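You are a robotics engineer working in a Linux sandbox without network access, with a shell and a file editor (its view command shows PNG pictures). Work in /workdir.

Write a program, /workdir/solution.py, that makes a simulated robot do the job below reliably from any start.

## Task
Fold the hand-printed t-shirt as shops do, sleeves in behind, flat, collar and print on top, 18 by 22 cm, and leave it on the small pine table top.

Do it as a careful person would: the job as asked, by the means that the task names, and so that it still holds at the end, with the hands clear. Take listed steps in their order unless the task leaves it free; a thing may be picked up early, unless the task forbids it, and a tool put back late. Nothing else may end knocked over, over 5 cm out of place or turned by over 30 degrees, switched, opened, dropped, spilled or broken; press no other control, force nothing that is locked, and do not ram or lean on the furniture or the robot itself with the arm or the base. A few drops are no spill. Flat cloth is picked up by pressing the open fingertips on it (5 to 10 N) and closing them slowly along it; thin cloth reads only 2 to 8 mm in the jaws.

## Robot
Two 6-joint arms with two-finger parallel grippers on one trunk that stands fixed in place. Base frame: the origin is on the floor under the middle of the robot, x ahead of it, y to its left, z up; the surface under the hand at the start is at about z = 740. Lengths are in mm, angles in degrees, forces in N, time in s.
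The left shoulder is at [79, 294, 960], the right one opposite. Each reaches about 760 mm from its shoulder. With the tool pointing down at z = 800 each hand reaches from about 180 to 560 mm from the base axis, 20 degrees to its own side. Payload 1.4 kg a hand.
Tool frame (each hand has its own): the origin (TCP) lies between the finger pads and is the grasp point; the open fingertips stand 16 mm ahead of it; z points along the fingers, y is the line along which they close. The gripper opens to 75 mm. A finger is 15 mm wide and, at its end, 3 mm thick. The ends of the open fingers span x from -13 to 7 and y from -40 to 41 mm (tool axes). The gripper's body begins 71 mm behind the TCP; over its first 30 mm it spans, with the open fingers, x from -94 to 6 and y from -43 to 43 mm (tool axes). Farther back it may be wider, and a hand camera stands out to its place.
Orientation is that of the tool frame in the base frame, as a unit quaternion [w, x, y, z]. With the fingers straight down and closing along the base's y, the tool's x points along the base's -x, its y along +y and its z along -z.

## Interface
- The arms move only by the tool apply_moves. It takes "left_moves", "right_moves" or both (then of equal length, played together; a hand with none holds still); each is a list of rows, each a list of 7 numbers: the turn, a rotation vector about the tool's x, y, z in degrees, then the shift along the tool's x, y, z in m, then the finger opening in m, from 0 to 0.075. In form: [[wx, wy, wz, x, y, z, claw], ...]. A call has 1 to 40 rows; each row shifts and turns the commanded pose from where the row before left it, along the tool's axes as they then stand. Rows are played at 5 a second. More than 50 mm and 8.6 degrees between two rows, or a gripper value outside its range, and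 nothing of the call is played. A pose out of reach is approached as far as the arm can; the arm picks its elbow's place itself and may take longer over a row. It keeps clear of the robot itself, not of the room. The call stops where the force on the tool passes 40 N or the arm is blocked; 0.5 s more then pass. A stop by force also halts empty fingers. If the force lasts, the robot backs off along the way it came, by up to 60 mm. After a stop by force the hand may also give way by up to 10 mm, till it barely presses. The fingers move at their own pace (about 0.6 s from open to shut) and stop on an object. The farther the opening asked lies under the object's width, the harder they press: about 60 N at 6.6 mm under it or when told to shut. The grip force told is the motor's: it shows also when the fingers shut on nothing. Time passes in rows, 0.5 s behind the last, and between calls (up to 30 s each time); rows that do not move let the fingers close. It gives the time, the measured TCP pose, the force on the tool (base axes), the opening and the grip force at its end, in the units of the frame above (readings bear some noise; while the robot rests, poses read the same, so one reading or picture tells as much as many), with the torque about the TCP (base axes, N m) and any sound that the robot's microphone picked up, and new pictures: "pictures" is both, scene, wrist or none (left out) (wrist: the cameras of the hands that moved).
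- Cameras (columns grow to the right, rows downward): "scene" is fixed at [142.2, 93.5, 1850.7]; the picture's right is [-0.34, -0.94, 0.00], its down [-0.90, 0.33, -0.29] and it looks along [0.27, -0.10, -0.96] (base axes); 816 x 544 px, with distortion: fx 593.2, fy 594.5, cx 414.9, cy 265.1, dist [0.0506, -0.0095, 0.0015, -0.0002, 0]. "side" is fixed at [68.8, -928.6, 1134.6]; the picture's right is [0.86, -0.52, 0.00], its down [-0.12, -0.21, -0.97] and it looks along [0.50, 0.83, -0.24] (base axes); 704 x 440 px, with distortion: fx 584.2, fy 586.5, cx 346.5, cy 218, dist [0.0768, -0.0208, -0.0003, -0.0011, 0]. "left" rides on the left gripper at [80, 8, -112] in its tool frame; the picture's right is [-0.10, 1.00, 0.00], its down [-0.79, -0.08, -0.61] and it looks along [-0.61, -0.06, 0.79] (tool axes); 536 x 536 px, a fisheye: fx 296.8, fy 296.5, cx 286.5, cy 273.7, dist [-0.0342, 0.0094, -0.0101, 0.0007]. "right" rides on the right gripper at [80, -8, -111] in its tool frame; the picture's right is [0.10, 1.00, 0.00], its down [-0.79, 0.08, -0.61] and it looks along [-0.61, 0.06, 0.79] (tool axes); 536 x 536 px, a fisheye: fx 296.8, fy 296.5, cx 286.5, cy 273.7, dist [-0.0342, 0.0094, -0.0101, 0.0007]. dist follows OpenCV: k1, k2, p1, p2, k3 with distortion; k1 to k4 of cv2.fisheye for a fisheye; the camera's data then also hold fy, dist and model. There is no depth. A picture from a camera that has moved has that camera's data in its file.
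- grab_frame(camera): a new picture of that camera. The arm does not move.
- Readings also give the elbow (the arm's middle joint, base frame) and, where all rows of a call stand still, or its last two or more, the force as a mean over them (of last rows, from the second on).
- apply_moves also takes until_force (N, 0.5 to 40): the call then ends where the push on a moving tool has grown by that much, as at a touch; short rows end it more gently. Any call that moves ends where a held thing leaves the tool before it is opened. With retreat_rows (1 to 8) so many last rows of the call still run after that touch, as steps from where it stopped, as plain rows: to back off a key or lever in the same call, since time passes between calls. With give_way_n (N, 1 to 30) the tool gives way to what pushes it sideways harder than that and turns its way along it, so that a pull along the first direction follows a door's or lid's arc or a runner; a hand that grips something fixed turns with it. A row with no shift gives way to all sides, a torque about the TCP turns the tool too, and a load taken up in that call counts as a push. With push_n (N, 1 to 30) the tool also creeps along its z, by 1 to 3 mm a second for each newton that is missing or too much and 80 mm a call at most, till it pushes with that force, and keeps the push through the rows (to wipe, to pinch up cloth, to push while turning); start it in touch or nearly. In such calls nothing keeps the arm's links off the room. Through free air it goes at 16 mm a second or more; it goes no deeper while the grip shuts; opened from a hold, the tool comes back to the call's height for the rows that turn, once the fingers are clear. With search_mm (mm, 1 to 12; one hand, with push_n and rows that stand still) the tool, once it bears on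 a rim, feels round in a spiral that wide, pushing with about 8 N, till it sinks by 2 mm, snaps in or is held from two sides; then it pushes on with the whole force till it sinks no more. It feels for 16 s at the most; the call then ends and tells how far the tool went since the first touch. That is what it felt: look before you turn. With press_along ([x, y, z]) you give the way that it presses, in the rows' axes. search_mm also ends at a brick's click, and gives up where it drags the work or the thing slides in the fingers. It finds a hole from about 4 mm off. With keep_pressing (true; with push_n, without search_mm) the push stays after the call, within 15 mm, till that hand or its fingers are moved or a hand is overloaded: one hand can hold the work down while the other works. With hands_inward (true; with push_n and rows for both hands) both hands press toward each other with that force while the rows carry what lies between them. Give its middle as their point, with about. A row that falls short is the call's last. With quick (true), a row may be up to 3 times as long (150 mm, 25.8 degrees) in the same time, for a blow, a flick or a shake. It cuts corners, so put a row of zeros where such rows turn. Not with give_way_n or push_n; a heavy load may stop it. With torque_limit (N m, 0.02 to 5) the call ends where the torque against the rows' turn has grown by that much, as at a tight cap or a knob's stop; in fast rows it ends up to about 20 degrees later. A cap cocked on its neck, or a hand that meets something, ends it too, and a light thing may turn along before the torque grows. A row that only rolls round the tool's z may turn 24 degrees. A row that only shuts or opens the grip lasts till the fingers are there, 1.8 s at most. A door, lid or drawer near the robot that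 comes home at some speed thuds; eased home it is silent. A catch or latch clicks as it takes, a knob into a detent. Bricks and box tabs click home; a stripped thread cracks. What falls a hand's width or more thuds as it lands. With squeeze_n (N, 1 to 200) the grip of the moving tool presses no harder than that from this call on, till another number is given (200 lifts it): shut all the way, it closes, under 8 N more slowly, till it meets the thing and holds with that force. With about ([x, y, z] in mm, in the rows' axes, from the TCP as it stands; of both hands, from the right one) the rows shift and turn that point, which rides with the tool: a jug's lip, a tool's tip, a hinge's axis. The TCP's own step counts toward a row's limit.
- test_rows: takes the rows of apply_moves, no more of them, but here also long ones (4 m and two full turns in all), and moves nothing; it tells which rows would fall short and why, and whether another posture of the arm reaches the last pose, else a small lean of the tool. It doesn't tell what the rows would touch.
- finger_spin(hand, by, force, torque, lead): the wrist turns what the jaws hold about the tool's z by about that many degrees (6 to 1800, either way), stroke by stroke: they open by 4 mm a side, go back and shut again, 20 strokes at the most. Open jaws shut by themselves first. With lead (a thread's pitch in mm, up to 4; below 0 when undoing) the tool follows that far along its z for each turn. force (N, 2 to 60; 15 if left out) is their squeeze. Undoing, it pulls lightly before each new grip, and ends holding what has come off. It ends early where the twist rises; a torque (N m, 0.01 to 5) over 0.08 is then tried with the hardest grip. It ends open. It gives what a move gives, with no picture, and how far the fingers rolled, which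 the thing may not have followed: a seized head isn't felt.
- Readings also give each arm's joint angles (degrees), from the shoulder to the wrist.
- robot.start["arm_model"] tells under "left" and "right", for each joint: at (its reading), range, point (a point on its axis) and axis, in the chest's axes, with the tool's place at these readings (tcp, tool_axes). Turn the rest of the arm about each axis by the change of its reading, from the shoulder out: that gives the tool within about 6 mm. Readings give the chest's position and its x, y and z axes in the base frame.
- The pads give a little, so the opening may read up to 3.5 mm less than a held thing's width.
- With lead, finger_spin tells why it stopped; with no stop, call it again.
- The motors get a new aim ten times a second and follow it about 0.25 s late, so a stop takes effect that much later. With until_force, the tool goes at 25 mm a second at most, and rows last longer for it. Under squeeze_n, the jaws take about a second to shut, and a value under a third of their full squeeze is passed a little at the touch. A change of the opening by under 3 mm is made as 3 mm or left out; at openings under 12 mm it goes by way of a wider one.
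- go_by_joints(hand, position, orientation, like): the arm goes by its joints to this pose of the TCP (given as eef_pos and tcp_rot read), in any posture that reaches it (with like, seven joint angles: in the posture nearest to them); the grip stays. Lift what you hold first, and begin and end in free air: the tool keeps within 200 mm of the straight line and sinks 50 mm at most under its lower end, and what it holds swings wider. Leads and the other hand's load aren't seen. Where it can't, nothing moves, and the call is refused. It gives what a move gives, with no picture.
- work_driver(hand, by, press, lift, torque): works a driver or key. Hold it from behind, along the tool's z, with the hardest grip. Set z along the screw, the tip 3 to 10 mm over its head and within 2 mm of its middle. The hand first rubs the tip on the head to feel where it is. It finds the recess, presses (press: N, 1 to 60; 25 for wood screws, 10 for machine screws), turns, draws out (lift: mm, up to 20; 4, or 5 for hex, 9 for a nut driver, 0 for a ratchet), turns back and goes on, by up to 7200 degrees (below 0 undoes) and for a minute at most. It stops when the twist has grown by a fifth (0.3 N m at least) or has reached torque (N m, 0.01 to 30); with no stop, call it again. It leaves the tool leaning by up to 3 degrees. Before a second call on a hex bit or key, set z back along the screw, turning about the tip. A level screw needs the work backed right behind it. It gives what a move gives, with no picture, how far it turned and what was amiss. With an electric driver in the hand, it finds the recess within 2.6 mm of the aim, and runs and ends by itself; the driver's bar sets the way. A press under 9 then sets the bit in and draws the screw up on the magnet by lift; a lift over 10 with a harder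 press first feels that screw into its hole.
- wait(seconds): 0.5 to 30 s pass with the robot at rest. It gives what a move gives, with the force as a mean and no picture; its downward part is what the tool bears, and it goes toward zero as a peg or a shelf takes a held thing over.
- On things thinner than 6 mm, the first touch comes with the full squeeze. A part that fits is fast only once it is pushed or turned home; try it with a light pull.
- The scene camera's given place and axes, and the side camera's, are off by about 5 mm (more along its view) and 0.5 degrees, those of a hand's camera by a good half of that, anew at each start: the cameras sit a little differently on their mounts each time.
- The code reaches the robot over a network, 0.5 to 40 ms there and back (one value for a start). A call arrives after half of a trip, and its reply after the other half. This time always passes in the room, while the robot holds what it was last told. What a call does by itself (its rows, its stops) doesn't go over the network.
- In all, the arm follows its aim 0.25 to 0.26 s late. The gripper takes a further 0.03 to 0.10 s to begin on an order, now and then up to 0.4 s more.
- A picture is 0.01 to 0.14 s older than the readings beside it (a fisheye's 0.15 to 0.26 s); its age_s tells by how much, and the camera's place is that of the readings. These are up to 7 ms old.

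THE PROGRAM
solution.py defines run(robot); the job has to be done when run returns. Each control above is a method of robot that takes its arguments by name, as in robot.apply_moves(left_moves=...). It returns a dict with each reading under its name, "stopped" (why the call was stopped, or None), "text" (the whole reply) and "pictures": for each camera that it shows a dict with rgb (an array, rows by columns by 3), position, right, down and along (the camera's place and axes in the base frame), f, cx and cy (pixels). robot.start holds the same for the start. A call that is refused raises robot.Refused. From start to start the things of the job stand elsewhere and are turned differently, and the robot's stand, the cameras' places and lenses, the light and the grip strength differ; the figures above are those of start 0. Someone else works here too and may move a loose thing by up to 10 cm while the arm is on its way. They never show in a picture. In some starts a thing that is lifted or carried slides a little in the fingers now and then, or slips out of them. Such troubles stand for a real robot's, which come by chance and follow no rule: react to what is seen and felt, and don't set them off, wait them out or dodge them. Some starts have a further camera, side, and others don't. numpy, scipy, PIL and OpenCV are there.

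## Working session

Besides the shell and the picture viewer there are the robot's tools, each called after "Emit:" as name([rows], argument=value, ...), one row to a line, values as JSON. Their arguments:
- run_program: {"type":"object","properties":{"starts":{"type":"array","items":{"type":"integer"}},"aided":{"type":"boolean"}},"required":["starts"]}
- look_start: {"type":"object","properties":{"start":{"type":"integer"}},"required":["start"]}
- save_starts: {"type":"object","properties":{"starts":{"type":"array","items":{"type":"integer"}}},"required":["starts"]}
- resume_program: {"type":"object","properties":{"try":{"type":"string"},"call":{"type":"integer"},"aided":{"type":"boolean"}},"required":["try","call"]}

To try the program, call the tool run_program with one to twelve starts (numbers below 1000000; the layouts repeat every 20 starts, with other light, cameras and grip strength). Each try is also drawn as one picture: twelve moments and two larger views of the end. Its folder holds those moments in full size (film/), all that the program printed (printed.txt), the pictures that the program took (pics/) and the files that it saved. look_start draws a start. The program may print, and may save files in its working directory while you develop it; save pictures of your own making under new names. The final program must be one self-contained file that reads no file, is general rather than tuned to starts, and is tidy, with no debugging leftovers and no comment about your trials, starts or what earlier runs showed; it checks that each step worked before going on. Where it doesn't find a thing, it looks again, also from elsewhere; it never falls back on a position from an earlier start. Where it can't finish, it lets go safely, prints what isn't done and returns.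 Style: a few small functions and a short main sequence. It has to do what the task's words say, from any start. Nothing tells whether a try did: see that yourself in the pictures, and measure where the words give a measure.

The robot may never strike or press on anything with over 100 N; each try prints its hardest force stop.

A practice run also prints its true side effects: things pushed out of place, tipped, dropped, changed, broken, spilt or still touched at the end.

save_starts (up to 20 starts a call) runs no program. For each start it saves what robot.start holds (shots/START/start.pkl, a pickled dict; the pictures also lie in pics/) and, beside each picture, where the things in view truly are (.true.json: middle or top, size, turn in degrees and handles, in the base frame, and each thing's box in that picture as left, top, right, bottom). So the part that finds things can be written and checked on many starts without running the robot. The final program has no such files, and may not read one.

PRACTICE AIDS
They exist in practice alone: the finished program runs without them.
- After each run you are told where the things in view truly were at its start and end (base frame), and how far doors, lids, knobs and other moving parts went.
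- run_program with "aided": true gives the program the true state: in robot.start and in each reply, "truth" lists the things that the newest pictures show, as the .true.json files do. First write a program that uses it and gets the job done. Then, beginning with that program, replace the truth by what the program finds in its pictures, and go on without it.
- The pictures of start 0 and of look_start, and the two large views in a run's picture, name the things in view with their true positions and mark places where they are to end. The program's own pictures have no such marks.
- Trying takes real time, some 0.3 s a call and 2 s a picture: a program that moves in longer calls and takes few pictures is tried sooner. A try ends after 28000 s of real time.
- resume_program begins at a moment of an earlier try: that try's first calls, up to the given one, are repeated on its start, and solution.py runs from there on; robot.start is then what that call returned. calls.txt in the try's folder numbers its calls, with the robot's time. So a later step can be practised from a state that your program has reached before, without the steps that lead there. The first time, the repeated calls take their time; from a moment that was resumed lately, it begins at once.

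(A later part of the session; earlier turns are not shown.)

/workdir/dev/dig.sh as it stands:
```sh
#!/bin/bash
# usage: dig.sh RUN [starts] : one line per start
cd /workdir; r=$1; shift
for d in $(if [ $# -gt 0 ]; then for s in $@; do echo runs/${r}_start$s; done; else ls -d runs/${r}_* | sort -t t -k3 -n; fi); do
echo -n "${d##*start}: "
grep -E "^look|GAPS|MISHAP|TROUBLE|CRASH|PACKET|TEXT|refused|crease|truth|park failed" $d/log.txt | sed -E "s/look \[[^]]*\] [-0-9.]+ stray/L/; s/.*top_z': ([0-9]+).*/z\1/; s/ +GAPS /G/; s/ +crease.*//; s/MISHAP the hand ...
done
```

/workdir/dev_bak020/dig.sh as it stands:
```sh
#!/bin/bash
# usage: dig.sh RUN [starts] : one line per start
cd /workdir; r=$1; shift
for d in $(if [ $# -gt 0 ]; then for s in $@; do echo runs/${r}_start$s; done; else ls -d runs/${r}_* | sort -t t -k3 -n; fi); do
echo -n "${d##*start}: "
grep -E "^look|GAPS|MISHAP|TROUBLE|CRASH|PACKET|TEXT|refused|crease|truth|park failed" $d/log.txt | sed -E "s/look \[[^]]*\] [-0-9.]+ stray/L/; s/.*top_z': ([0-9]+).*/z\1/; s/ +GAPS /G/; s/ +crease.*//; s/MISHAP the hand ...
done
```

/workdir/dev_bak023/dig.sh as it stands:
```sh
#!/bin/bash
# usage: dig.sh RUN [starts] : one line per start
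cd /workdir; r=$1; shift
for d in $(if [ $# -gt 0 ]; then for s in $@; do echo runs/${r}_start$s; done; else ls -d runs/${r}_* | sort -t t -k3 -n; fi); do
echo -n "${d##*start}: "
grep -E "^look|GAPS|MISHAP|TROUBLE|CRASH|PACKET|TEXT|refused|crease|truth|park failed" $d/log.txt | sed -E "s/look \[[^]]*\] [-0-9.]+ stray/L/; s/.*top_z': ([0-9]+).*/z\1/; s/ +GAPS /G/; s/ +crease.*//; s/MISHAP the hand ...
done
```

Emit:
run_program(starts=[20,28,30,37,22,21,38,35,29,33,34,39], aided=true)

```text
start 20: the program ran to its end; ended at 299 s after 256 calls; force stops 0; side effects: none; picture: runs/024_start20/film.png
truly, at the start (base frame, mm): small pine table top top [520.0, -39.0, 740.0], turned -90.0 degrees; hand-printed t-shirt middle [479.0, -14.0, 742.0], its own corners (two of the hem, then the upper outer ends) [[226.0, -145.0, 742.0], [274.0, 184.0, 742.0], [629.0, 219.0, 743.0], [556.0, -280.0, 743.0]], the middle of its top edge [680.0, -43.0, 742.0], 100% lying open
truly, at the end (base frame, mm): small pine table top top [520.0, -39.0, 740.0], turned -90.0 degrees; hand-printed t-shirt middle [432.0, -15.0, 753.0], its own corners (two of the hem, then the upper outer ends) [[523.0, 48.0, 751.0], [538.0, -8.0, 750.0], [477.0, -29.0, 757.0], [461.0, -53.0, 767.0]], the middle of its top edge [528.0, 18.0, 747.0], 26% lying open; red boat layer middle [345.0, -550.0, 791.0], turned -90.0 degrees; green dune layer middle [388.0, -549.0, 791.0], turned -90.0 degrees; yellow sky layer middle [429.0, -550.0, 791.0], turned -90.0 degrees; blue wave layer middle [471.0, -550.0, 791.0], turned -90.0 degrees; layer stand middle [450.0, -550.0, 751.0], turned -90.0 degrees; white window layer middle [511.0, -549.0, 791.0], turned -90.0 degrees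; tunnel card plinth middle [425.0, -739.0, 750.0], turned -90.0 degrees; purple cliff layer middle [555.0, -549.0, 791.0], turned -90.0 degrees
Trying again: the hands did not come to bear on the table.
Trying again: the hands did not come to bear on the table.
Trying again: the hands did not come to bear on the table.
The folded shirt measures 194 by 219 mm.

start 28: the program ran to its end; ended at 226 s after 194 calls; force stops 0; side effects: none; picture: runs/024_start28/film.png
truly, at the start (base frame, mm): small pine table top top [570.0, -139.0, 740.0], turned -90.0 degrees; hand-printed t-shirt middle [557.0, -195.0, 742.0], its own corners (two of the hem, then the upper outer ends) [[336.0, -375.0, 742.0], [316.0, -43.0, 742.0], [656.0, 64.0, 743.0], [687.0, -439.0, 743.0]], the middle of its top edge [760.0, -182.0, 742.0], 100% lying open; red boat layer middle [395.0, -650.0, 791.0], turned -90.0 degrees; green dune layer middle [438.0, -649.0, 791.0], turned -90.0 degrees; yellow sky layer middle [479.0, -650.0, 791.0], turned -90.0 degrees; blue wave layer middle [521.0, -650.0, 791.0], turned -90.0 degrees
truly, at the end (base frame, mm): small pine table top top [570.0, -139.0, 740.0], turned -90.0 degrees; hand-printed t-shirt middle [438.0, -30.0, 754.0], its own corners (two of the hem, then the upper outer ends) [[507.0, 43.0, 753.0], [528.0, -9.0, 755.0], [458.0, 14.0, 756.0], [483.0, -74.0, 753.0]], the middle of its top edge [525.0, 23.0, 742.0], 26% lying open; red boat layer middle [395.0, -650.0, 791.0], turned -90.0 degrees; green dune layer middle [438.0, -649.0, 791.0], turned -90.0 degrees; yellow sky layer middle [479.0, -650.0, 791.0], turned -90.0 degrees; blue wave layer middle [521.0, -650.0, 791.0], turned -90.0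 degrees; layer stand middle [500.0, -650.0, 751.0], turned -90.0 degrees; white window layer middle [561.0, -649.0, 791.0], turned -90.0 degrees
The folded shirt measures 185 by 234 mm.

start 30: the program ran to its end; ended at 234 s after 196 calls; force stops 0; side effects: none; picture: runs/024_start30/film.png
truly, at the start (base frame, mm): small pine table top top [470.0, -89.0, 740.0], turned -90.0 degrees; hand-printed t-shirt middle [493.0, -71.0, 742.0], its own corners (two of the hem, then the upper outer ends) [[270.0, -248.0, 742.0], [254.0, 85.0, 742.0], [596.0, 187.0, 743.0], [620.0, -317.0, 743.0]], the middle of its top edge [696.0, -61.0, 742.0], 100% lying open
truly, at the end (base frame, mm): small pine table top top [470.0, -89.0, 740.0], turned -90.0 degrees; hand-printed t-shirt middle [430.0, -29.0, 753.0], its own corners (two of the hem, then the upper outer ends) [[518.0, 51.0, 752.0], [535.0, -9.0, 755.0], [485.0, -21.0, 746.0], [448.0, -77.0, 753.0]], the middle of its top edge [507.0, 30.0, 746.0], 26% lying open; red boat layer middle [295.0, -599.0, 791.0], turned -90.0 degrees; green dune layer middle [339.0, -599.0, 791.0], turned -90.0 degrees; yellow sky layer middle [379.0, -599.0, 791.0], turned -90.0 degrees; blue wave layer middle [421.0, -599.0, 791.0], turned -90.0 degrees; layer stand middle [400.0, -599.0, 751.0], turned -90.0 degrees; white window layer middle [461.0, -599.0, 791.0], turned -90.0 degrees; purple cliff layer middle [505.0, -599.0, 791.0], turned -90.0 degrees; tunnel card plinth middle [375.0, -789.0, 750.0], turned -90.0 degrees
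The folded shirt measures 190 by 221 mm.

start 37: the program ran to its end; ended at 231 s after 193 calls; force stops 0; side effects: none; picture: runs/024_start37/film.png
truly, at the start (base frame, mm): small pine table top top [520.0, -89.0, 740.0], turned -90.0 degrees; hand-printed t-shirt middle [515.0, -79.0, 742.0], its own corners (two of the hem, then the upper outer ends) [[336.0, -301.0, 742.0], [247.0, 20.0, 742.0], [559.0, 194.0, 743.0], [693.0, -292.0, 743.0]], the middle of its top edge [710.0, -25.0, 742.0], 100% lying open
truly, at the end (base frame, mm): small pine table top top [520.0, -89.0, 740.0], turned -90.0 degrees; hand-printed t-shirt middle [440.0, -10.0, 753.0], its own corners (two of the hem, then the upper outer ends) [[531.0, 58.0, 755.0], [542.0, 5.0, 753.0], [473.0, -7.0, 745.0], [465.0, -59.0, 759.0]], the middle of its top edge [532.0, 24.0, 749.0], 26% lying open; red boat layer middle [345.0, -600.0, 791.0], turned -90.0 degrees; green dune layer middle [388.0, -599.0, 791.0], turned -90.0 degrees; yellow sky layer middle [429.0, -600.0, 791.0], turned -90.0 degrees; blue wave layer middle [471.0, -600.0, 791.0], turned -90.0 degrees; layer stand middle [450.0, -600.0, 751.0], turned -90.0 degrees; white window layer middle [511.0, -599.0, 791.0], turned -90.0 degrees; purple cliff layer middle [555.0, -599.0, 791.0], turned -90.0 degrees; tunnel card plinth middle [425.0, -789.0, 750.0], turned -90.0 degrees
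The folded shirt measures 185 by 216 mm.

start 22: the program ran to its end; ended at 228 s after 196 calls; force stops 0; side effects: none; picture: runs/024_start22/film.png
truly, at the start (base frame, mm): small pine table top top [570.0, -189.0, 740.0], turned -90.0 degrees; hand-printed t-shirt middle [563.0, -212.0, 742.0], its own corners (two of the hem, then the upper outer ends) [[349.0, -401.0, 742.0], [316.0, -69.0, 742.0], [653.0, 50.0, 743.0], [702.0, -452.0, 743.0]], the middle of its top edge [765.0, -193.0, 742.0], 100% lying open
truly, at the end (base frame, mm): small pine table top top [570.0, -189.0, 740.0], turned -90.0 degrees; hand-printed t-shirt middle [426.0, -9.0, 754.0], its own corners (two of the hem, then the upper outer ends) [[510.0, 63.0, 752.0], [526.0, 25.0, 757.0], [453.0, -21.0, 749.0], [463.0, -47.0, 755.0]], the middle of its top edge [522.0, 33.0, 757.0], 25% lying open; red boat layer middle [395.0, -700.0, 791.0], turned -90.0 degrees; green dune layer middle [438.0, -699.0, 791.0], turned -90.0 degrees; yellow sky layer middle [479.0, -700.0, 791.0], turned -90.0 degrees; blue wave layer middle [521.0, -700.0, 791.0], turned -90.0 degrees; layer stand middle [500.0, -700.0, 751.0], turned -90.0 degrees
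The folded shirt measures 186 by 220 mm.

start 21: the program ran to its end; ended at 268 s after 231 calls; force stops 0; side effects: none; picture: runs/024_start21/film.png
truly, at the start (base frame, mm): small pine table top top [470.0, -139.0, 740.0], turned -90.0 degrees; hand-printed t-shirt middle [438.0, -157.0, 742.0], its own corners (two of the hem, then the upper outer ends) [[210.0, -327.0, 742.0], [204.0, 6.0, 742.0], [549.0, 97.0, 742.0], [557.0, -407.0, 742.0]], the middle of its top edge [641.0, -153.0, 742.0], 100% lying open
truly, at the end (base frame, mm): small pine table top top [470.0, -139.0, 740.0], turned -90.0 degrees; hand-printed t-shirt middle [412.0, -2.0, 755.0], its own corners (two of the hem, then the upper outer ends) [[509.0, 79.0, 756.0], [522.0, 22.0, 757.0], [427.0, -50.0, 749.0], [429.0, -43.0, 760.0]], the middle of its top edge [501.0, 30.0, 747.0], 26% lying open; red boat layer middle [295.0, -650.0, 791.0], turned -90.0 degrees; green dune layer middle [338.0, -649.0, 791.0], turned -90.0 degrees; yellow sky layer middle [379.0, -650.0, 791.0], turned -90.0 degrees; blue wave layer middle [421.0, -650.0, 791.0], turned -90.0 degrees; layer stand middle [400.0, -650.0, 751.0], turned -90.0 degrees; white window layer middle [461.0, -649.0, 791.0], turned -90.0 degrees; purple cliff layer middle [505.0, -649.0, 791.0], turned -90.0 degrees; tunnel card plinth middle [375.0, -839.0, 750.0], turned -90.0 degrees
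Trying again: a hand did not catch the cloth.
Trying again: a hand did not catch the cloth.
The folded shirt measures 184 by 220 mm.

start 38: the program ran to its end; ended at 229 s after 198 calls; force stops 0; side effects: none; picture: runs/024_start38/film.png
truly, at the start (base frame, mm): small pine table top top [470.0, -39.0, 740.0], turned -90.0 degrees; hand-printed t-shirt middle [475.0, -94.0, 742.0], its own corners (two of the hem, then the upper outer ends) [[250.0, -269.0, 742.0], [237.0, 63.0, 742.0], [580.0, 163.0, 743.0], [600.0, -341.0, 743.0]], the middle of its top edge [678.0, -86.0, 742.0], 100% lying open
truly, at the end (base frame, mm): small pine table top top [470.0, -39.0, 740.0], turned -90.0 degrees; hand-printed t-shirt middle [397.0, -28.0, 753.0], its own corners (two of the hem, then the upper outer ends) [[495.0, 44.0, 755.0], [499.0, -6.0, 754.0], [451.0, -56.0, 749.0], [402.0, -73.0, 761.0]], the middle of its top edge [485.0, 19.0, 752.0], 26% lying open; red boat layer middle [295.0, -550.0, 791.0], turned -90.0 degrees; green dune layer middle [338.0, -549.0, 791.0], turned -90.0 degrees; yellow sky layer middle [379.0, -550.0, 791.0], turned -90.0 degrees; blue wave layer middle [421.0, -550.0, 791.0], turned -90.0 degrees; layer stand middle [400.0, -550.0, 751.0], turned -90.0 degrees; white window layer middle [461.0, -549.0, 791.0], turned -90.0 degrees; purple cliff layer middle [505.0, -549.0, 791.0], turned -90.0 degrees; tunnel card plinth middle [375.0, -739.0, 750.0], turned -90.0 degrees
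The folded shirt measures 185 by 221 mm.

start 35: the program ran to its end; ended at 231 s after 196 calls; force stops 0; side effects: none; picture: runs/024_start35/film.png
truly, at the start (base frame, mm): small pine table top top [470.0, 11.0, 740.0], turned -90.0 degrees; hand-printed t-shirt middle [478.0, 11.0, 742.0], its own corners (two of the hem, then the upper outer ends) [[304.0, -215.0, 742.0], [208.0, 104.0, 742.0], [516.0, 286.0, 743.0], [660.0, -198.0, 743.0]], the middle of its top edge [672.0, 69.0, 742.0], 100% lying open
truly, at the end (base frame, mm): small pine table top top [470.0, 11.0, 740.0], turned -90.0 degrees; hand-printed t-shirt middle [416.0, -12.0, 753.0], its own corners (two of the hem, then the upper outer ends) [[518.0, 36.0, 754.0], [531.0, -19.0, 757.0], [459.0, 16.0, 745.0], [427.0, -58.0, 759.0]], the middle of its top edge [507.0, 27.0, 758.0], 27% lying open; red boat layer middle [295.0, -499.0, 791.0], turned -90.0 degrees; green dune layer middle [339.0, -499.0, 791.0], turned -90.0 degrees; yellow sky layer middle [379.0, -499.0, 791.0], turned -90.0 degrees; blue wave layer middle [421.0, -499.0, 791.0], turned -90.0 degrees; layer stand middle [400.0, -499.0, 751.0], turned -90.0 degrees; white window layer middle [461.0, -499.0, 791.0], turned -90.0 degrees; tunnel card plinth middle [375.0, -689.0, 750.0], turned -90.0 degrees; purple cliff layer middle [505.0, -499.0, 791.0], turned -90.0 degrees
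The folded shirt measures 191 by 220 mm.

start 29: the program ran to its end; ended at 248 s after 217 calls; force stops 0; side effects: none; picture: runs/024_start29/film.png
truly, at the start (base frame, mm): small pine table top top [420.0, -39.0, 740.0], turned -90.0 degrees; hand-printed t-shirt middle [437.0, -2.0, 742.0], its own corners (two of the hem, then the upper outer ends) [[195.0, -152.0, 742.0], [218.0, 180.0, 742.0], [569.0, 242.0, 743.0], [534.0, -262.0, 743.0]], the middle of its top edge [639.0, -16.0, 742.0], 100% lying open
truly, at the end (base frame, mm): small pine table top top [420.0, -39.0, 740.0], turned -90.0 degrees; hand-printed t-shirt middle [431.0, -23.0, 752.0], its own corners (two of the hem, then the upper outer ends) [[524.0, 46.0, 755.0], [544.0, -46.0, 758.0], [461.0, 16.0, 753.0], [443.0, -72.0, 758.0]], the middle of its top edge [523.0, 18.0, 746.0], 28% lying open; red boat layer middle [245.0, -549.0, 791.0], turned -90.0 degrees; green dune layer middle [289.0, -549.0, 791.0], turned -90.0 degrees; yellow sky layer middle [329.0, -549.0, 791.0], turned -90.0 degrees; blue wave layer middle [371.0, -549.0, 791.0], turned -90.0 degrees; layer stand middle [350.0, -549.0, 751.0], turned -90.0 degrees; white window layer middle [411.0, -549.0, 791.0], turned -90.0 degrees; purple cliff layer middle [455.0, -549.0, 791.0], turned -90.0 degrees; tunnel card plinth middle [325.0, -739.0, 750.0], turned -90.0 degrees
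Trying again: a hand did not catch the cloth.
The folded shirt measures 207 by 219 mm.
Not done: the folded shirt is not of the size asked for.

start 33: the program ran to its end; ended at 223 s after 192 calls; force stops 0; side effects: none; picture: runs/024_start33/film.png
truly, at the start (base frame, mm): small pine table top top [470.0, -89.0, 740.0], turned -90.0 degrees; hand-printed t-shirt middle [496.0, -114.0, 742.0], its own corners (two of the hem, then the upper outer ends) [[301.0, -322.0, 742.0], [237.0, 5.0, 742.0], [560.0, 156.0, 743.0], [657.0, -339.0, 743.0]], the middle of its top edge [695.0, -74.0, 742.0], 100% lying open
truly, at the end (base frame, mm): small pine table top top [470.0, -89.0, 740.0], turned -90.0 degrees; hand-printed t-shirt middle [414.0, 3.0, 753.0], its own corners (two of the hem, then the upper outer ends) [[513.0, 60.0, 755.0], [522.0, 1.0, 764.0], [452.0, -8.0, 746.0], [423.0, -45.0, 754.0]], the middle of its top edge [506.0, 24.0, 748.0], 27% lying open; red boat layer middle [295.0, -600.0, 791.0], turned -90.0 degrees; green dune layer middle [338.0, -599.0, 791.0], turned -90.0 degrees; yellow sky layer middle [379.0, -600.0, 791.0], turned -90.0 degrees; blue wave layer middle [421.0, -600.0, 791.0], turned -90.0 degrees; layer stand middle [400.0, -600.0, 751.0], turned -90.0 degrees; white window layer middle [461.0, -599.0, 791.0], turned -90.0 degrees; purple cliff layer middle [505.0, -599.0, 791.0], turned -90.0 degrees; tunnel card plinth middle [375.0, -789.0, 750.0], turned -90.0 degrees
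The folded shirt measures 187 by 220 mm.

start 34: the program ran to its end; ended at 225 s after 191 calls; force stops 0; side effects: none; picture: runs/024_start34/film.png
truly, at the start (base frame, mm): small pine table top top [470.0, -39.0, 740.0], turned -90.0 degrees; hand-printed t-shirt middle [475.0, -9.0, 742.0], its own corners (two of the hem, then the upper outer ends) [[295.0, -231.0, 742.0], [208.0, 91.0, 742.0], [519.0, 264.0, 743.0], [652.0, -223.0, 743.0]], the middle of its top edge [671.0, 44.0, 742.0], 100% lying open
truly, at the end (base frame, mm): small pine table top top [470.0, -39.0, 740.0], turned -90.0 degrees; hand-printed t-shirt middle [451.0, -11.0, 753.0], its own corners (two of the hem, then the upper outer ends) [[538.0, 47.0, 756.0], [546.0, 1.0, 750.0], [494.0, -7.0, 753.0], [472.0, -70.0, 755.0]], the middle of its top edge [541.0, 36.0, 756.0], 25% lying open; red boat layer middle [295.0, -550.0, 791.0], turned -90.0 degrees; green dune layer middle [338.0, -549.0, 791.0], turned -90.0 degrees; yellow sky layer middle [379.0, -550.0, 791.0], turned -90.0 degrees; blue wave layer middle [421.0, -550.0, 791.0], turned -90.0 degrees; layer stand middle [400.0, -550.0, 751.0], turned -90.0 degrees; white window layer middle [461.0, -549.0, 791.0], turned -90.0 degrees; purple cliff layer middle [505.0, -549.0, 791.0], turned -90.0 degrees; tunnel card plinth middle [375.0, -739.0, 750.0], turned -90.0 degrees
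The folded shirt measures 182 by 223 mm.

start 39: the program ran to its end; ended at 231 s after 195 calls; force stops 0; side effects: none; picture: runs/024_start39/film.png
truly, at the start (base frame, mm): small pine table top top [420.0, -139.0, 740.0], turned -90.0 degrees; hand-printed t-shirt middle [440.0, -186.0, 742.0], its own corners (two of the hem, then the upper outer ends) [[171.0, -282.0, 742.0], [263.0, 38.0, 742.0], [620.0, 25.0, 743.0], [481.0, -460.0, 743.0]], the middle of its top edge [635.0, -242.0, 742.0], 100% lying open
truly, at the end (base frame, mm): small pine table top top [420.0, -139.0, 740.0], turned -90.0 degrees; hand-printed t-shirt middle [425.0, -5.0, 753.0], its own corners (two of the hem, then the upper outer ends) [[523.0, 58.0, 752.0], [534.0, 1.0, 757.0], [459.0, -2.0, 749.0], [438.0, -55.0, 760.0]], the middle of its top edge [517.0, 20.0, 748.0], 27% lying open; red boat layer middle [245.0, -650.0, 791.0], turned -90.0 degrees; green dune layer middle [288.0, -649.0, 791.0], turned -90.0 degrees; yellow sky layer middle [329.0, -650.0, 791.0], turned -90.0 degrees; blue wave layer middle [371.0, -650.0, 791.0], turned -90.0 degrees; layer stand middle [350.0, -650.0, 751.0], turned -90.0 degrees; white window layer middle [411.0, -649.0, 791.0], turned -90.0 degrees; purple cliff layer middle [455.0, -649.0, 791.0], turned -90.0 degrees; tunnel card plinth middle [325.0, -839.0, 750.0], turned -90.0 degrees
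The folded shirt measures 192 by 222 mm.
```

```bash
cd /workdir && bash dev/dig.sh 024 && python3 dev/t8.py 024
```

```text
20: L 3.5  G[4 3.4]  L 4 [93 97 95 93 91] L 3 [92 93 91 91 92] G[2 1.0]  L 6 [176 180 178 173 168] NOTOUCH L 6 [179 183 180 175 174] NOTOUCH L 6 [179 184 180 176 175] NOTOUCH L 7 [179 183 180 176 174] short L 12 [178 181 180 176 170] G[3 4.3] PACKET 186 220 95.8 z822 PACKET 190 220 127.8 z778 PACKET 193 219 127.8 z776 

21: L 6.7  G[3 2.5]  L 4 [93 94 92 90 91] L 4 [96 94 91 90 90] G[3 1.6]  L 4 [180 179 178 174 168] L 12 [182 181 178 173 163] G[4 0.9] MISHAP a hand did not catch the cloth L 12 [183 181 179 174 159] G[3 0.3] MISHAP a hand did not catch the cloth L 15 [183 181 179 173 155] G[4 1.9] PACKET 183 222 125.9 z787 PACKET 184 221 128.8 z784 PACKET 184 220 129.7 z783 

22: L 5.8  G[2 1.9]  L 3 [94 95 95 94 94] L 2 [98 95 94 95 97] G[4 1.0]  L 4 [175 174 172 174 167] short L 16 [177 173 172 175 166] G[3 4.3] PACKET 182 220 130.9 z787 PACKET 185 221 131.4 z786 PACKET 185 220 130.7 z784 

28: L 4.7  G[3 2.4]  L 6 [89 90 86 85 85] L 2 [91 90 86 85 85] G[3 1.5]  L 3 [181 181 179 177 171] short L 15 [183 179 176 175 165] G[4 4.2] PACKET 184 204 122.1 z808 PACKET 184 235 148.1 z785 PACKET 184 234 149.4 z782 

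29: L 5.8  G[3 2.1]  L 5 [86 86 83 82 82] L 4 [88 83 82 82 81] G[2 0.0] MISHAP a hand did not catch the cloth L 10 [73 74 74 73 72] G[2 1.8]  L 6 [195 193 191 188 186] L 12 [199 199 195 188 180] G[3 3.8] PACKET 207 217 94.8 z814 PACKET 207 220 131.5 z783 PACKET 206 219 131.5 z780 TROUBLE the folded shirt is not of the size asked for z780 

30: L 4.5  G[3 2.2]  L 5 [93 91 87 84 81] L 4 [91 87 84 83 82] G[3 2.5]  L 4 [183 184 180 177 171] short L 11 [183 179 178 176 168] G[3 3.1] PACKET 187 223 130.7 z794 PACKET 188 222 133.3 z779 PACKET 190 220 134.9 z776 

33: L 5.3  G[3 2.0]  L 5 [89 97 94 90 86] L 3 [89 92 90 89 86] G[3 1.8]  L 3 [180 188 186 180 173] L 7 [180 186 185 180 170] G[3 4.2] PACKET 189 222 128.5 z781 PACKET 189 222 128.5 z779 PACKET 187 220 128.3 z777 

34: L 4.4  G[4 2.0]  L 4 [85 88 85 82 79] L 3 [87 87 84 82 81] G[3 2.0]  L 3 [174 180 178 176 171] L 7 [176 178 178 175 166] G[3 3.5] PACKET 183 221 134.8 z790 PACKET 184 224 136.4 z782 PACKET 182 222 138.3 z777 

35: L 3.9  G[4 2.0]  L 4 [82 86 84 82 81] L 2 [81 83 82 81 80] G[4 1.3]  L 4 [182 184 183 181 175] L 8 [184 184 184 180 171] G[2 3.6] PACKET 190 221 131.5 z791 PACKET 191 221 133.5 z782 PACKET 191 220 133.4 z779 

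37: L 10.6  G[4 2.0]  L 6 [91 88 82 80 80] L 6 [94 87 84 85 86] G[2 1.8]  L 3 [180 179 175 175 169] short L 5 [181 177 176 172 165] G[2 4.2] PACKET 183 218 127.7 z788 PACKET 183 217 130.7 z778 PACKET 184 215 130.7 z776 

38: L 6.3  G[4 2.2]  L 6 [91 92 89 84 81] L 6 [91 89 86 84 81] G[2 2.2]  L 6 [172 180 182 178 169] short L 12 [174 179 183 178 165] G[3 4.1] PACKET 188 222 125.2 z784 PACKET 188 222 125.4 z784 PACKET 185 221 125.2 z782 

39: L 4.6  G[3 2.1]  L 5 [93 93 92 88 87] L 5 [94 89 88 86 85] G[4 2.0]  L 4 [186 184 183 177 174] L 8 [188 182 182 176 170] G[2 3.9] PACKET 192 224 115.6 z806 PACKET 190 223 133.0 z780 PACKET 191 221 134.0 z778 

024_start20 194 x 219 p128; 024_start21 184 x 220 p130; 024_start22 186 x 220 p131; 024_start28 185 x 234 p149; 024_start29 207 x 219 p132; 024_start30 190 x 221 p135; 024_start33 187 x 220 p128; 024_start34 182 x 223 p138; 024_start35 192 x 221 p134; 024_start37 185 x 216 p131; 024_start38 185 x 221 p125; 024_start39 192 x 222 p134; 
```

View /workdir/dev/a.png

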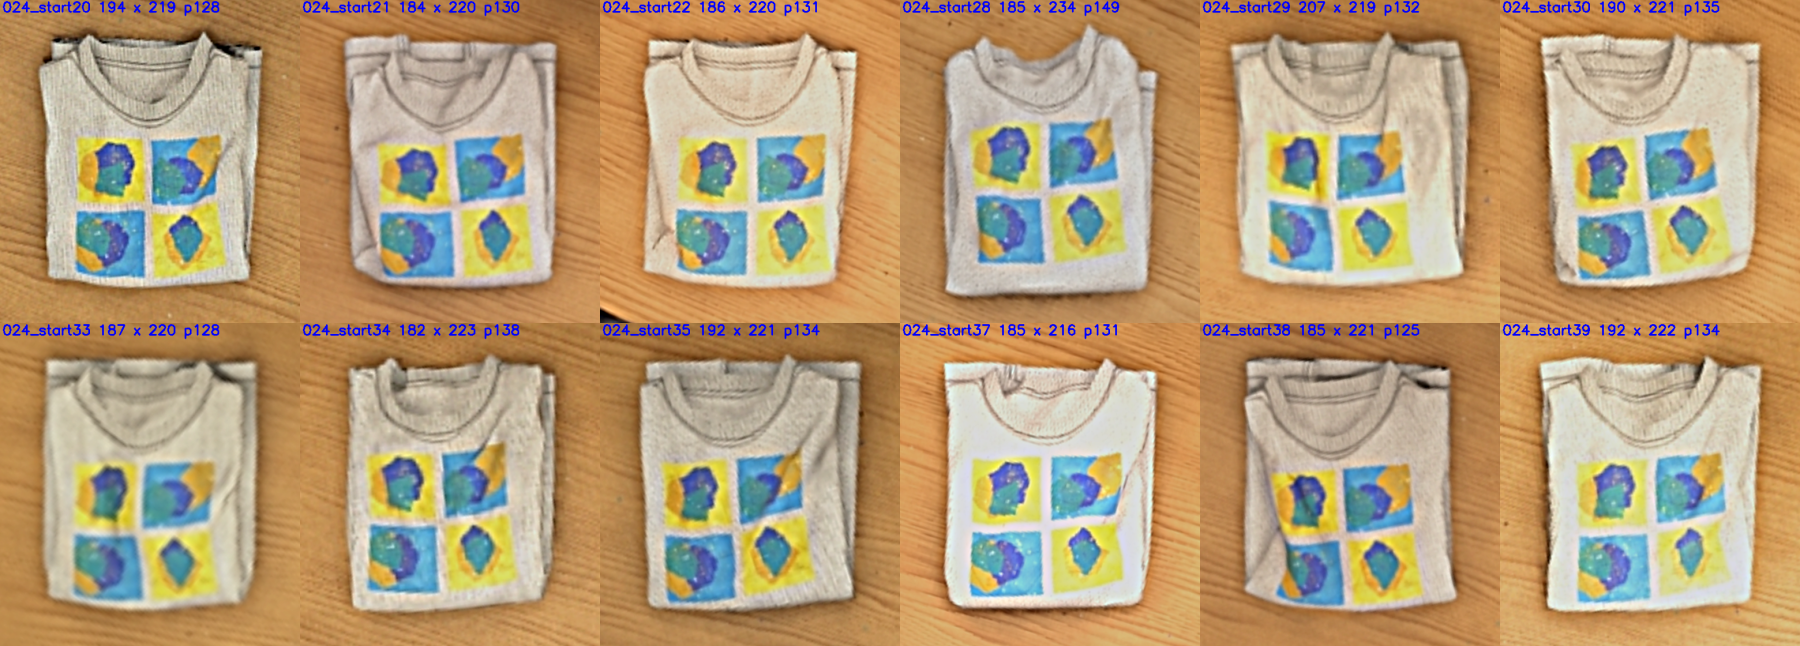

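```bash
cd /workdir && grep -n "MISHAP" runs/024_start20/log.txt | head -3; n=$(grep -n "MISHAP" runs/024_start20/log.txt | head -1 | cut -d: -f1); sed -n "$((n-42)),$((n))p" runs/024_start20/log.txt | cut -c1-170; echo; for s in 20 21 22 28 29 30 33 34 35 37 38 39; do echo -n "$s "; grep -E "hemfit|  hem |shoulders" runs/024_start$s/log.txt | tail -3 | tr -s ' ' | tr '\n' ' '; echo; done
```

```text
327:MISHAP the hands did not come to bear on the table
375:MISHAP the hands did not come to bear on the table
423:MISHAP the hands did not come to bear on the table
      r tip [ 261.9 -185.5  789.4] off [ -3.6  -3.  -19.9] [-0.3  0.6 -0. ] F [-0.4, -0.6, -1.2] gap 0.0
[84] t=129.7 real=1124 {} stop=None
      l tip [346.7  73.6 836.2] off [ -0.5   1.7 -18.8] [0.4 0.5 0.1] F [0.0, 0.2, -0.8] gap 0.0
      r tip [ 258.2 -187.7  834. ] off [ -3.7  -2.1 -21. ] [-0.4  0.6  0.2] F [-0.1, 0.6, -0.6] gap 0.0
look [321.9 116. ] -90.4 stray 6.1 [176, 180, 178, 173, 168]
slide [np.float64(474.9627981028552), 25] -170
[85] t=137.7 real=1134 {} stop=None
      l tip [383.8 -10.2 843.3] off [ 0.7 -0.7  3.3] [-0.5 -0.5  0.7] F [-4.0, 2.4, -0.6] gap 0.0
      r tip [ 262.1 -277.2  842.6] off [0.8 0.3 2.6] [ 0.3 -0.1 -0.8] F [-0.3, -1.1, -0.4] gap 0.0
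[86] t=138.9 real=1138 {'pictures': 'wrist'} stop=None
      l tip [385.7 -11.9 825.8] off [ 2.6 -2.4  5.8] [-0.7 -0.6  0.6] F [-0.2, 0.4, 0.3] gap 0.0
      r tip [ 262.2 -276.4  823.3] off [0.9 1.1 3.3] [ 0.3 -0.1 -0.7] F [-0.7, 0.3, 0.0] gap 0.0
bare 0.0
calibrate left [-6.5  6.2 -7.   0.2  0.6  0.7] 391
calibrate right [ -3.6  -6.2 -12.1  -1.4   4.7   1.6] 244
[87] t=140.5 real=1145 {} stop=None
      l tip [385.1  -8.9 755.8] off [ 4.6 -1.9  7.6] [-1.2 -0.4  0.7] F [-0.6, -0.1, 0.9] gap 0.0
      r tip [ 262.3 -276.7  752.4] off [1.9 2.1 1.6] [ 0.4 -0.3  0.3] F [0.4, -0.5, 1.4] gap 0.0
[88] t=141.6 real=1152 {'push_n': 2} stop=None
      l tip [384.3  -8.7 748. ] off [ 3.8 -1.7 -0.2] [-1.  -0.3  0.6] F [0.4, -0.2, 0.6] gap 0.0
      r tip [ 261.7 -277.5  750.4] off [ 1.4  1.2 -0.4] [ 0.3 -0.   0.1] F [0.4, -0.1, 1.2] gap 0.0
[89] t=142.8 real=1170 {'push_n': 2} stop=None
      l tip [384.9  -8.9 740.6] off [ 4.4 -2.  -4.5] [-1.2 -0.4  0.6] F [0.0, 0.8, 1.1] gap 0.0
      r tip [ 261.5 -277.2  747. ] off [ 1.   1.5 -0.5] [ 0.3 -0.   0.1] F [-0.1, -0.1, 0.8] gap 0.0
[90] t=143.9 real=1192 {'push_n': 2} stop=None
      l tip [385.   -9.3 738.9] off [ 4.3 -2.7  1.2] [-1.2 -0.4  0.6] F [-0.2, 0.3, 2.6] gap 0.0
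      r tip [ 261.1 -277.6  744.5] off [0.5 1.1 0.4] [ 0.3 -0.   0.1] F [0.0, -0.3, 1.0] gap 0.0
[91] t=145.0 real=1213 {'push_n': 2} stop=None
      l tip [385.   -9.3 738.8] off [ 4.3 -2.8  2.8] [-1.2 -0.4  0.6] F [-0.1, 0.1, 3.6] gap 0.0
      r tip [ 261.6 -277.2  742.6] off [0.9 1.5 1. ] [ 0.3 -0.   0.1] F [-0.4, 0.6, 0.0] gap 0.0
[92] t=146.1 real=1237 {'push_n': 2} stop=None
      l tip [385.   -9.2 738.7] off [ 4.3 -2.7  2.8] [-1.2 -0.4  0.6] F [-1.0, 0.1, 2.2] gap 0.0
      r tip [ 261.3 -277.6  739.2] off [ 0.5  1.1 -0.5] [ 0.3 -0.   0.1] F [-0.2, 0.5, 1.7] gap 0.0
[93] t=147.3 real=1260 {'push_n': 2} stop=None
      l tip [385.   -9.3 738.7] off [ 4.3 -2.8  2.9] [-1.2 -0.4  0.6] F [-0.7, 0.5, 2.5] gap 0.0
      r tip [ 261.5 -277.4  737.2] off [0.6 1.2 0.9] [ 0.3 -0.   0.1] F [-0.5, 0.1, 1.3] gap 0.0
[94] t=148.4 real=1281 {'push_n': 2} stop=None
      l tip [385.   -9.2 738.6] off [ 4.3 -2.7  2.8] [-1.2 -0.4  0.5] F [0.2, 0.1, 3.5] gap 0.0
      r tip [ 261.6 -277.3  734.9] off [0.5 1.3 0.7] [0.2 0.1 0.3] F [-0.6, -0.7, 1.4] gap 0.0
[95] t=149.5 real=1300 {'push_n': 2} stop=None
      l tip [385.   -9.2 738.6] off [ 4.3 -2.7  2.9] [-1.2 -0.4  0.5] F [0.0, -0.4, 3.6] gap 0.0
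      r tip [ 261.5 -277.6  733.4] off [0.3 1.  1.4] [0.2 0.1 0.3] F [-1.2, 1.1, 3.4] gap 0.0
MISHAP the hands did not come to bear on the table

20  shoulders -170.3 -164.6 161.9  hemfit [171.2 0.4 0. ] [172.7 15.6 -1.4] 191  hem [526.2 9.9] -168.1 
21  shoulders -173.2 -163.3 144.0  hemfit [163.6 0.7 0. ] [166.7 4.9 -1.9] 223  hem [518.2 26.6] -164.5 
22  shoulders -168.9 -159.2 156.2  hemfit [188. 0.3 0. ] [199.1 7.8 0.1] 276  hem [515.4 23.9] -160.9 
28  shoulders -163.6 -157.4 153.7  hemfit [207.6 0. 0. ] [204.9 24.4 0.4] 222  hem [521.2 1. ] -162.9 
29  shoulders -163.7 -165.7 171.4  hemfit [172.7 0. 0. ] [169.7 25. -1. ] 266  hem [527.4 11.8] -171.3 
30  shoulders -162.2 -161.0 159.8  hemfit [166.9 -1. 0. ] [162.1 19. -1.4] 305  hem [528.5 14.7] -165.1 
33  shoulders -167.1 -168.6 160.5  hemfit [161.6 -0.9 0. ] [165.7 14.4 -0.7] 251  hem [525.4 24.4] -171.9 
34  shoulders -164.8 -166.1 157.0  hemfit [168. -0.8 0. ] [171.1 24.2 -3. ] 278  hem [533.1 12.5] -171.4 
35  shoulders -167.5 -167.0 161.3  hemfit [170.9 -0.1 0. ] [172.7 21.8 -0.8] 315  hem [527.9 9.4] -171.9 
37  shoulders -167.9 -165.6 153.2  hemfit [160.5 0.6 0. ] [160. 15.7 -1.1] 214  hem [533.1 24.9] -169.1 
38  shoulders -164.2 -161.6 156.7  hemfit [172.4 -0.2 0. ] [171.3 22.4 -2.9] 244  hem [515.8 9. ] -166.9 
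39  shoulders -166.9 -166.2 160.0  hemfit [157.5 0.3 0. ] [158.8 15.2 -2.4] 328  hem [530.7 19.5] -169.6 
```

```bash
cd /workdir && cat dev/t14.py dev/t18.py dev/t16.py; python3 dev/t14.py 024_28 024_22 024_21 024_38
```

```text
import sys,glob,re,json; sys.path.insert(0,'/workdir/dev')
from mont import mont
import cv2, numpy as np
import sol; from sol import *
sol.log=lambda *a:None; sol.log_look=lambda *a:None
def cam(f):
    c=json.load(open(f[:-4]+'.json')); c={k:(np.array(v) if isinstance(v,list) else v) for k,v in c.items()}; c['rgb']=cv2.imread(f)[...,::-1].copy(); return c
rows=[[],[],[]]
for a in sys.argv[1:]:
    d='/workdir/runs/'+a.replace('_','_start')
    fs=sorted(glob.glob(d+'/pics/*_scene.png')); L=open(d+'/log.txt').read()
    hx,hy=map(float,re.findall(r'hem \[ *([-\d.]+) +([-\d.]+) *\]',L)[-1])
    for r,i in zip(rows,(11,13,14)):
        im=top_view(cam(fs[i]),743)[...,::-1].copy()
        cv2.circle(im,(int(hy-GRID_ORIGIN[1]),int(hx-GRID_ORIGIN[0])),3,(0,0,255),-1)
        im=im[(170 if i==11 else 200):(690 if i==11 else 560),610:930][::-1,::-1].copy()
        g=cv2.GaussianBlur(im,(0,0),7); im=cv2.addWeighted(im,2.0,g,-1.15,0)
        cv2.putText(im,a,(5,20),0,0.6,(255,0,0),2); r.append(im)
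mont(sum(rows,[]),'/workdir/dev/a.png',len(rows[0]),300)
# side views during the last fold
import sys,glob,re,json; sys.path.insert(0,'/workdir/dev')
from mont import mont
import cv2, numpy as np
import sol; from sol import *
sol.log=lambda *a:None
def cam(f):
    c=json.load(open(f[:-4]+'.json')); c={k:(np.array(v) if isinstance(v,list) else v) for k,v in c.items()}; c['rgb']=cv2.imread(f)[...,::-1].copy(); return c
ims=[]
for s in sys.argv[2].split(','):
    d='/workdir/runs/%s_start%s'%(sys.argv[1],s)
    fs=sorted(glob.glob(d+'/pics/*_side.png'))
    for i in (0,1,2,3):
        c=cam(fs[i]); p=project(c,np.r_[420,10,820.]).astype(int)
        im=c['rgb'][max(p[1]-110,0):p[1]+90,max(p[0]-140,0):p[0]+140,::-1]
        im=cv2.resize(im,None,fx=2,fy=2,interpolation=cv2.INTER_CUBIC)
        g=cv2.GaussianBlur(im,(0,0),8); im=cv2.addWeighted(im,1.6,g,-0.7,0)
        cv2.putText(im,s,(5,20),0,0.6,(255,0,0),2); ims.append(im)
mont(ims,'/workdir/dev/a.png',4,480)
import sys,glob,re; sys.path.insert(0,'/workdir/dev')
from mont import mont
import cv2
run=sys.argv[1]; S=sys.argv[2].split(','); ims=[]
for tag,i in (('1',0),('2',-1)):
  for s in S:
    d=f'/workdir/runs/{run}_start{s}'
    fs=sorted(glob.glob(d+f'/view_{tag}_*.png')); im=cv2.imread(fs[i])[20:(280 if tag=='1' else 500),185:395]; g=cv2.GaussianBlur(im,(0,0),7); im=cv2.addWeighted(im,2.4,g,-1.55,0)
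    cv2.putText(im,s,(3,15),0,0.6,(255,0,0),2); ims.append(im)
mont(ims,'/workdir/dev/a.png',len(S),min(210,1900//len(S)))
```

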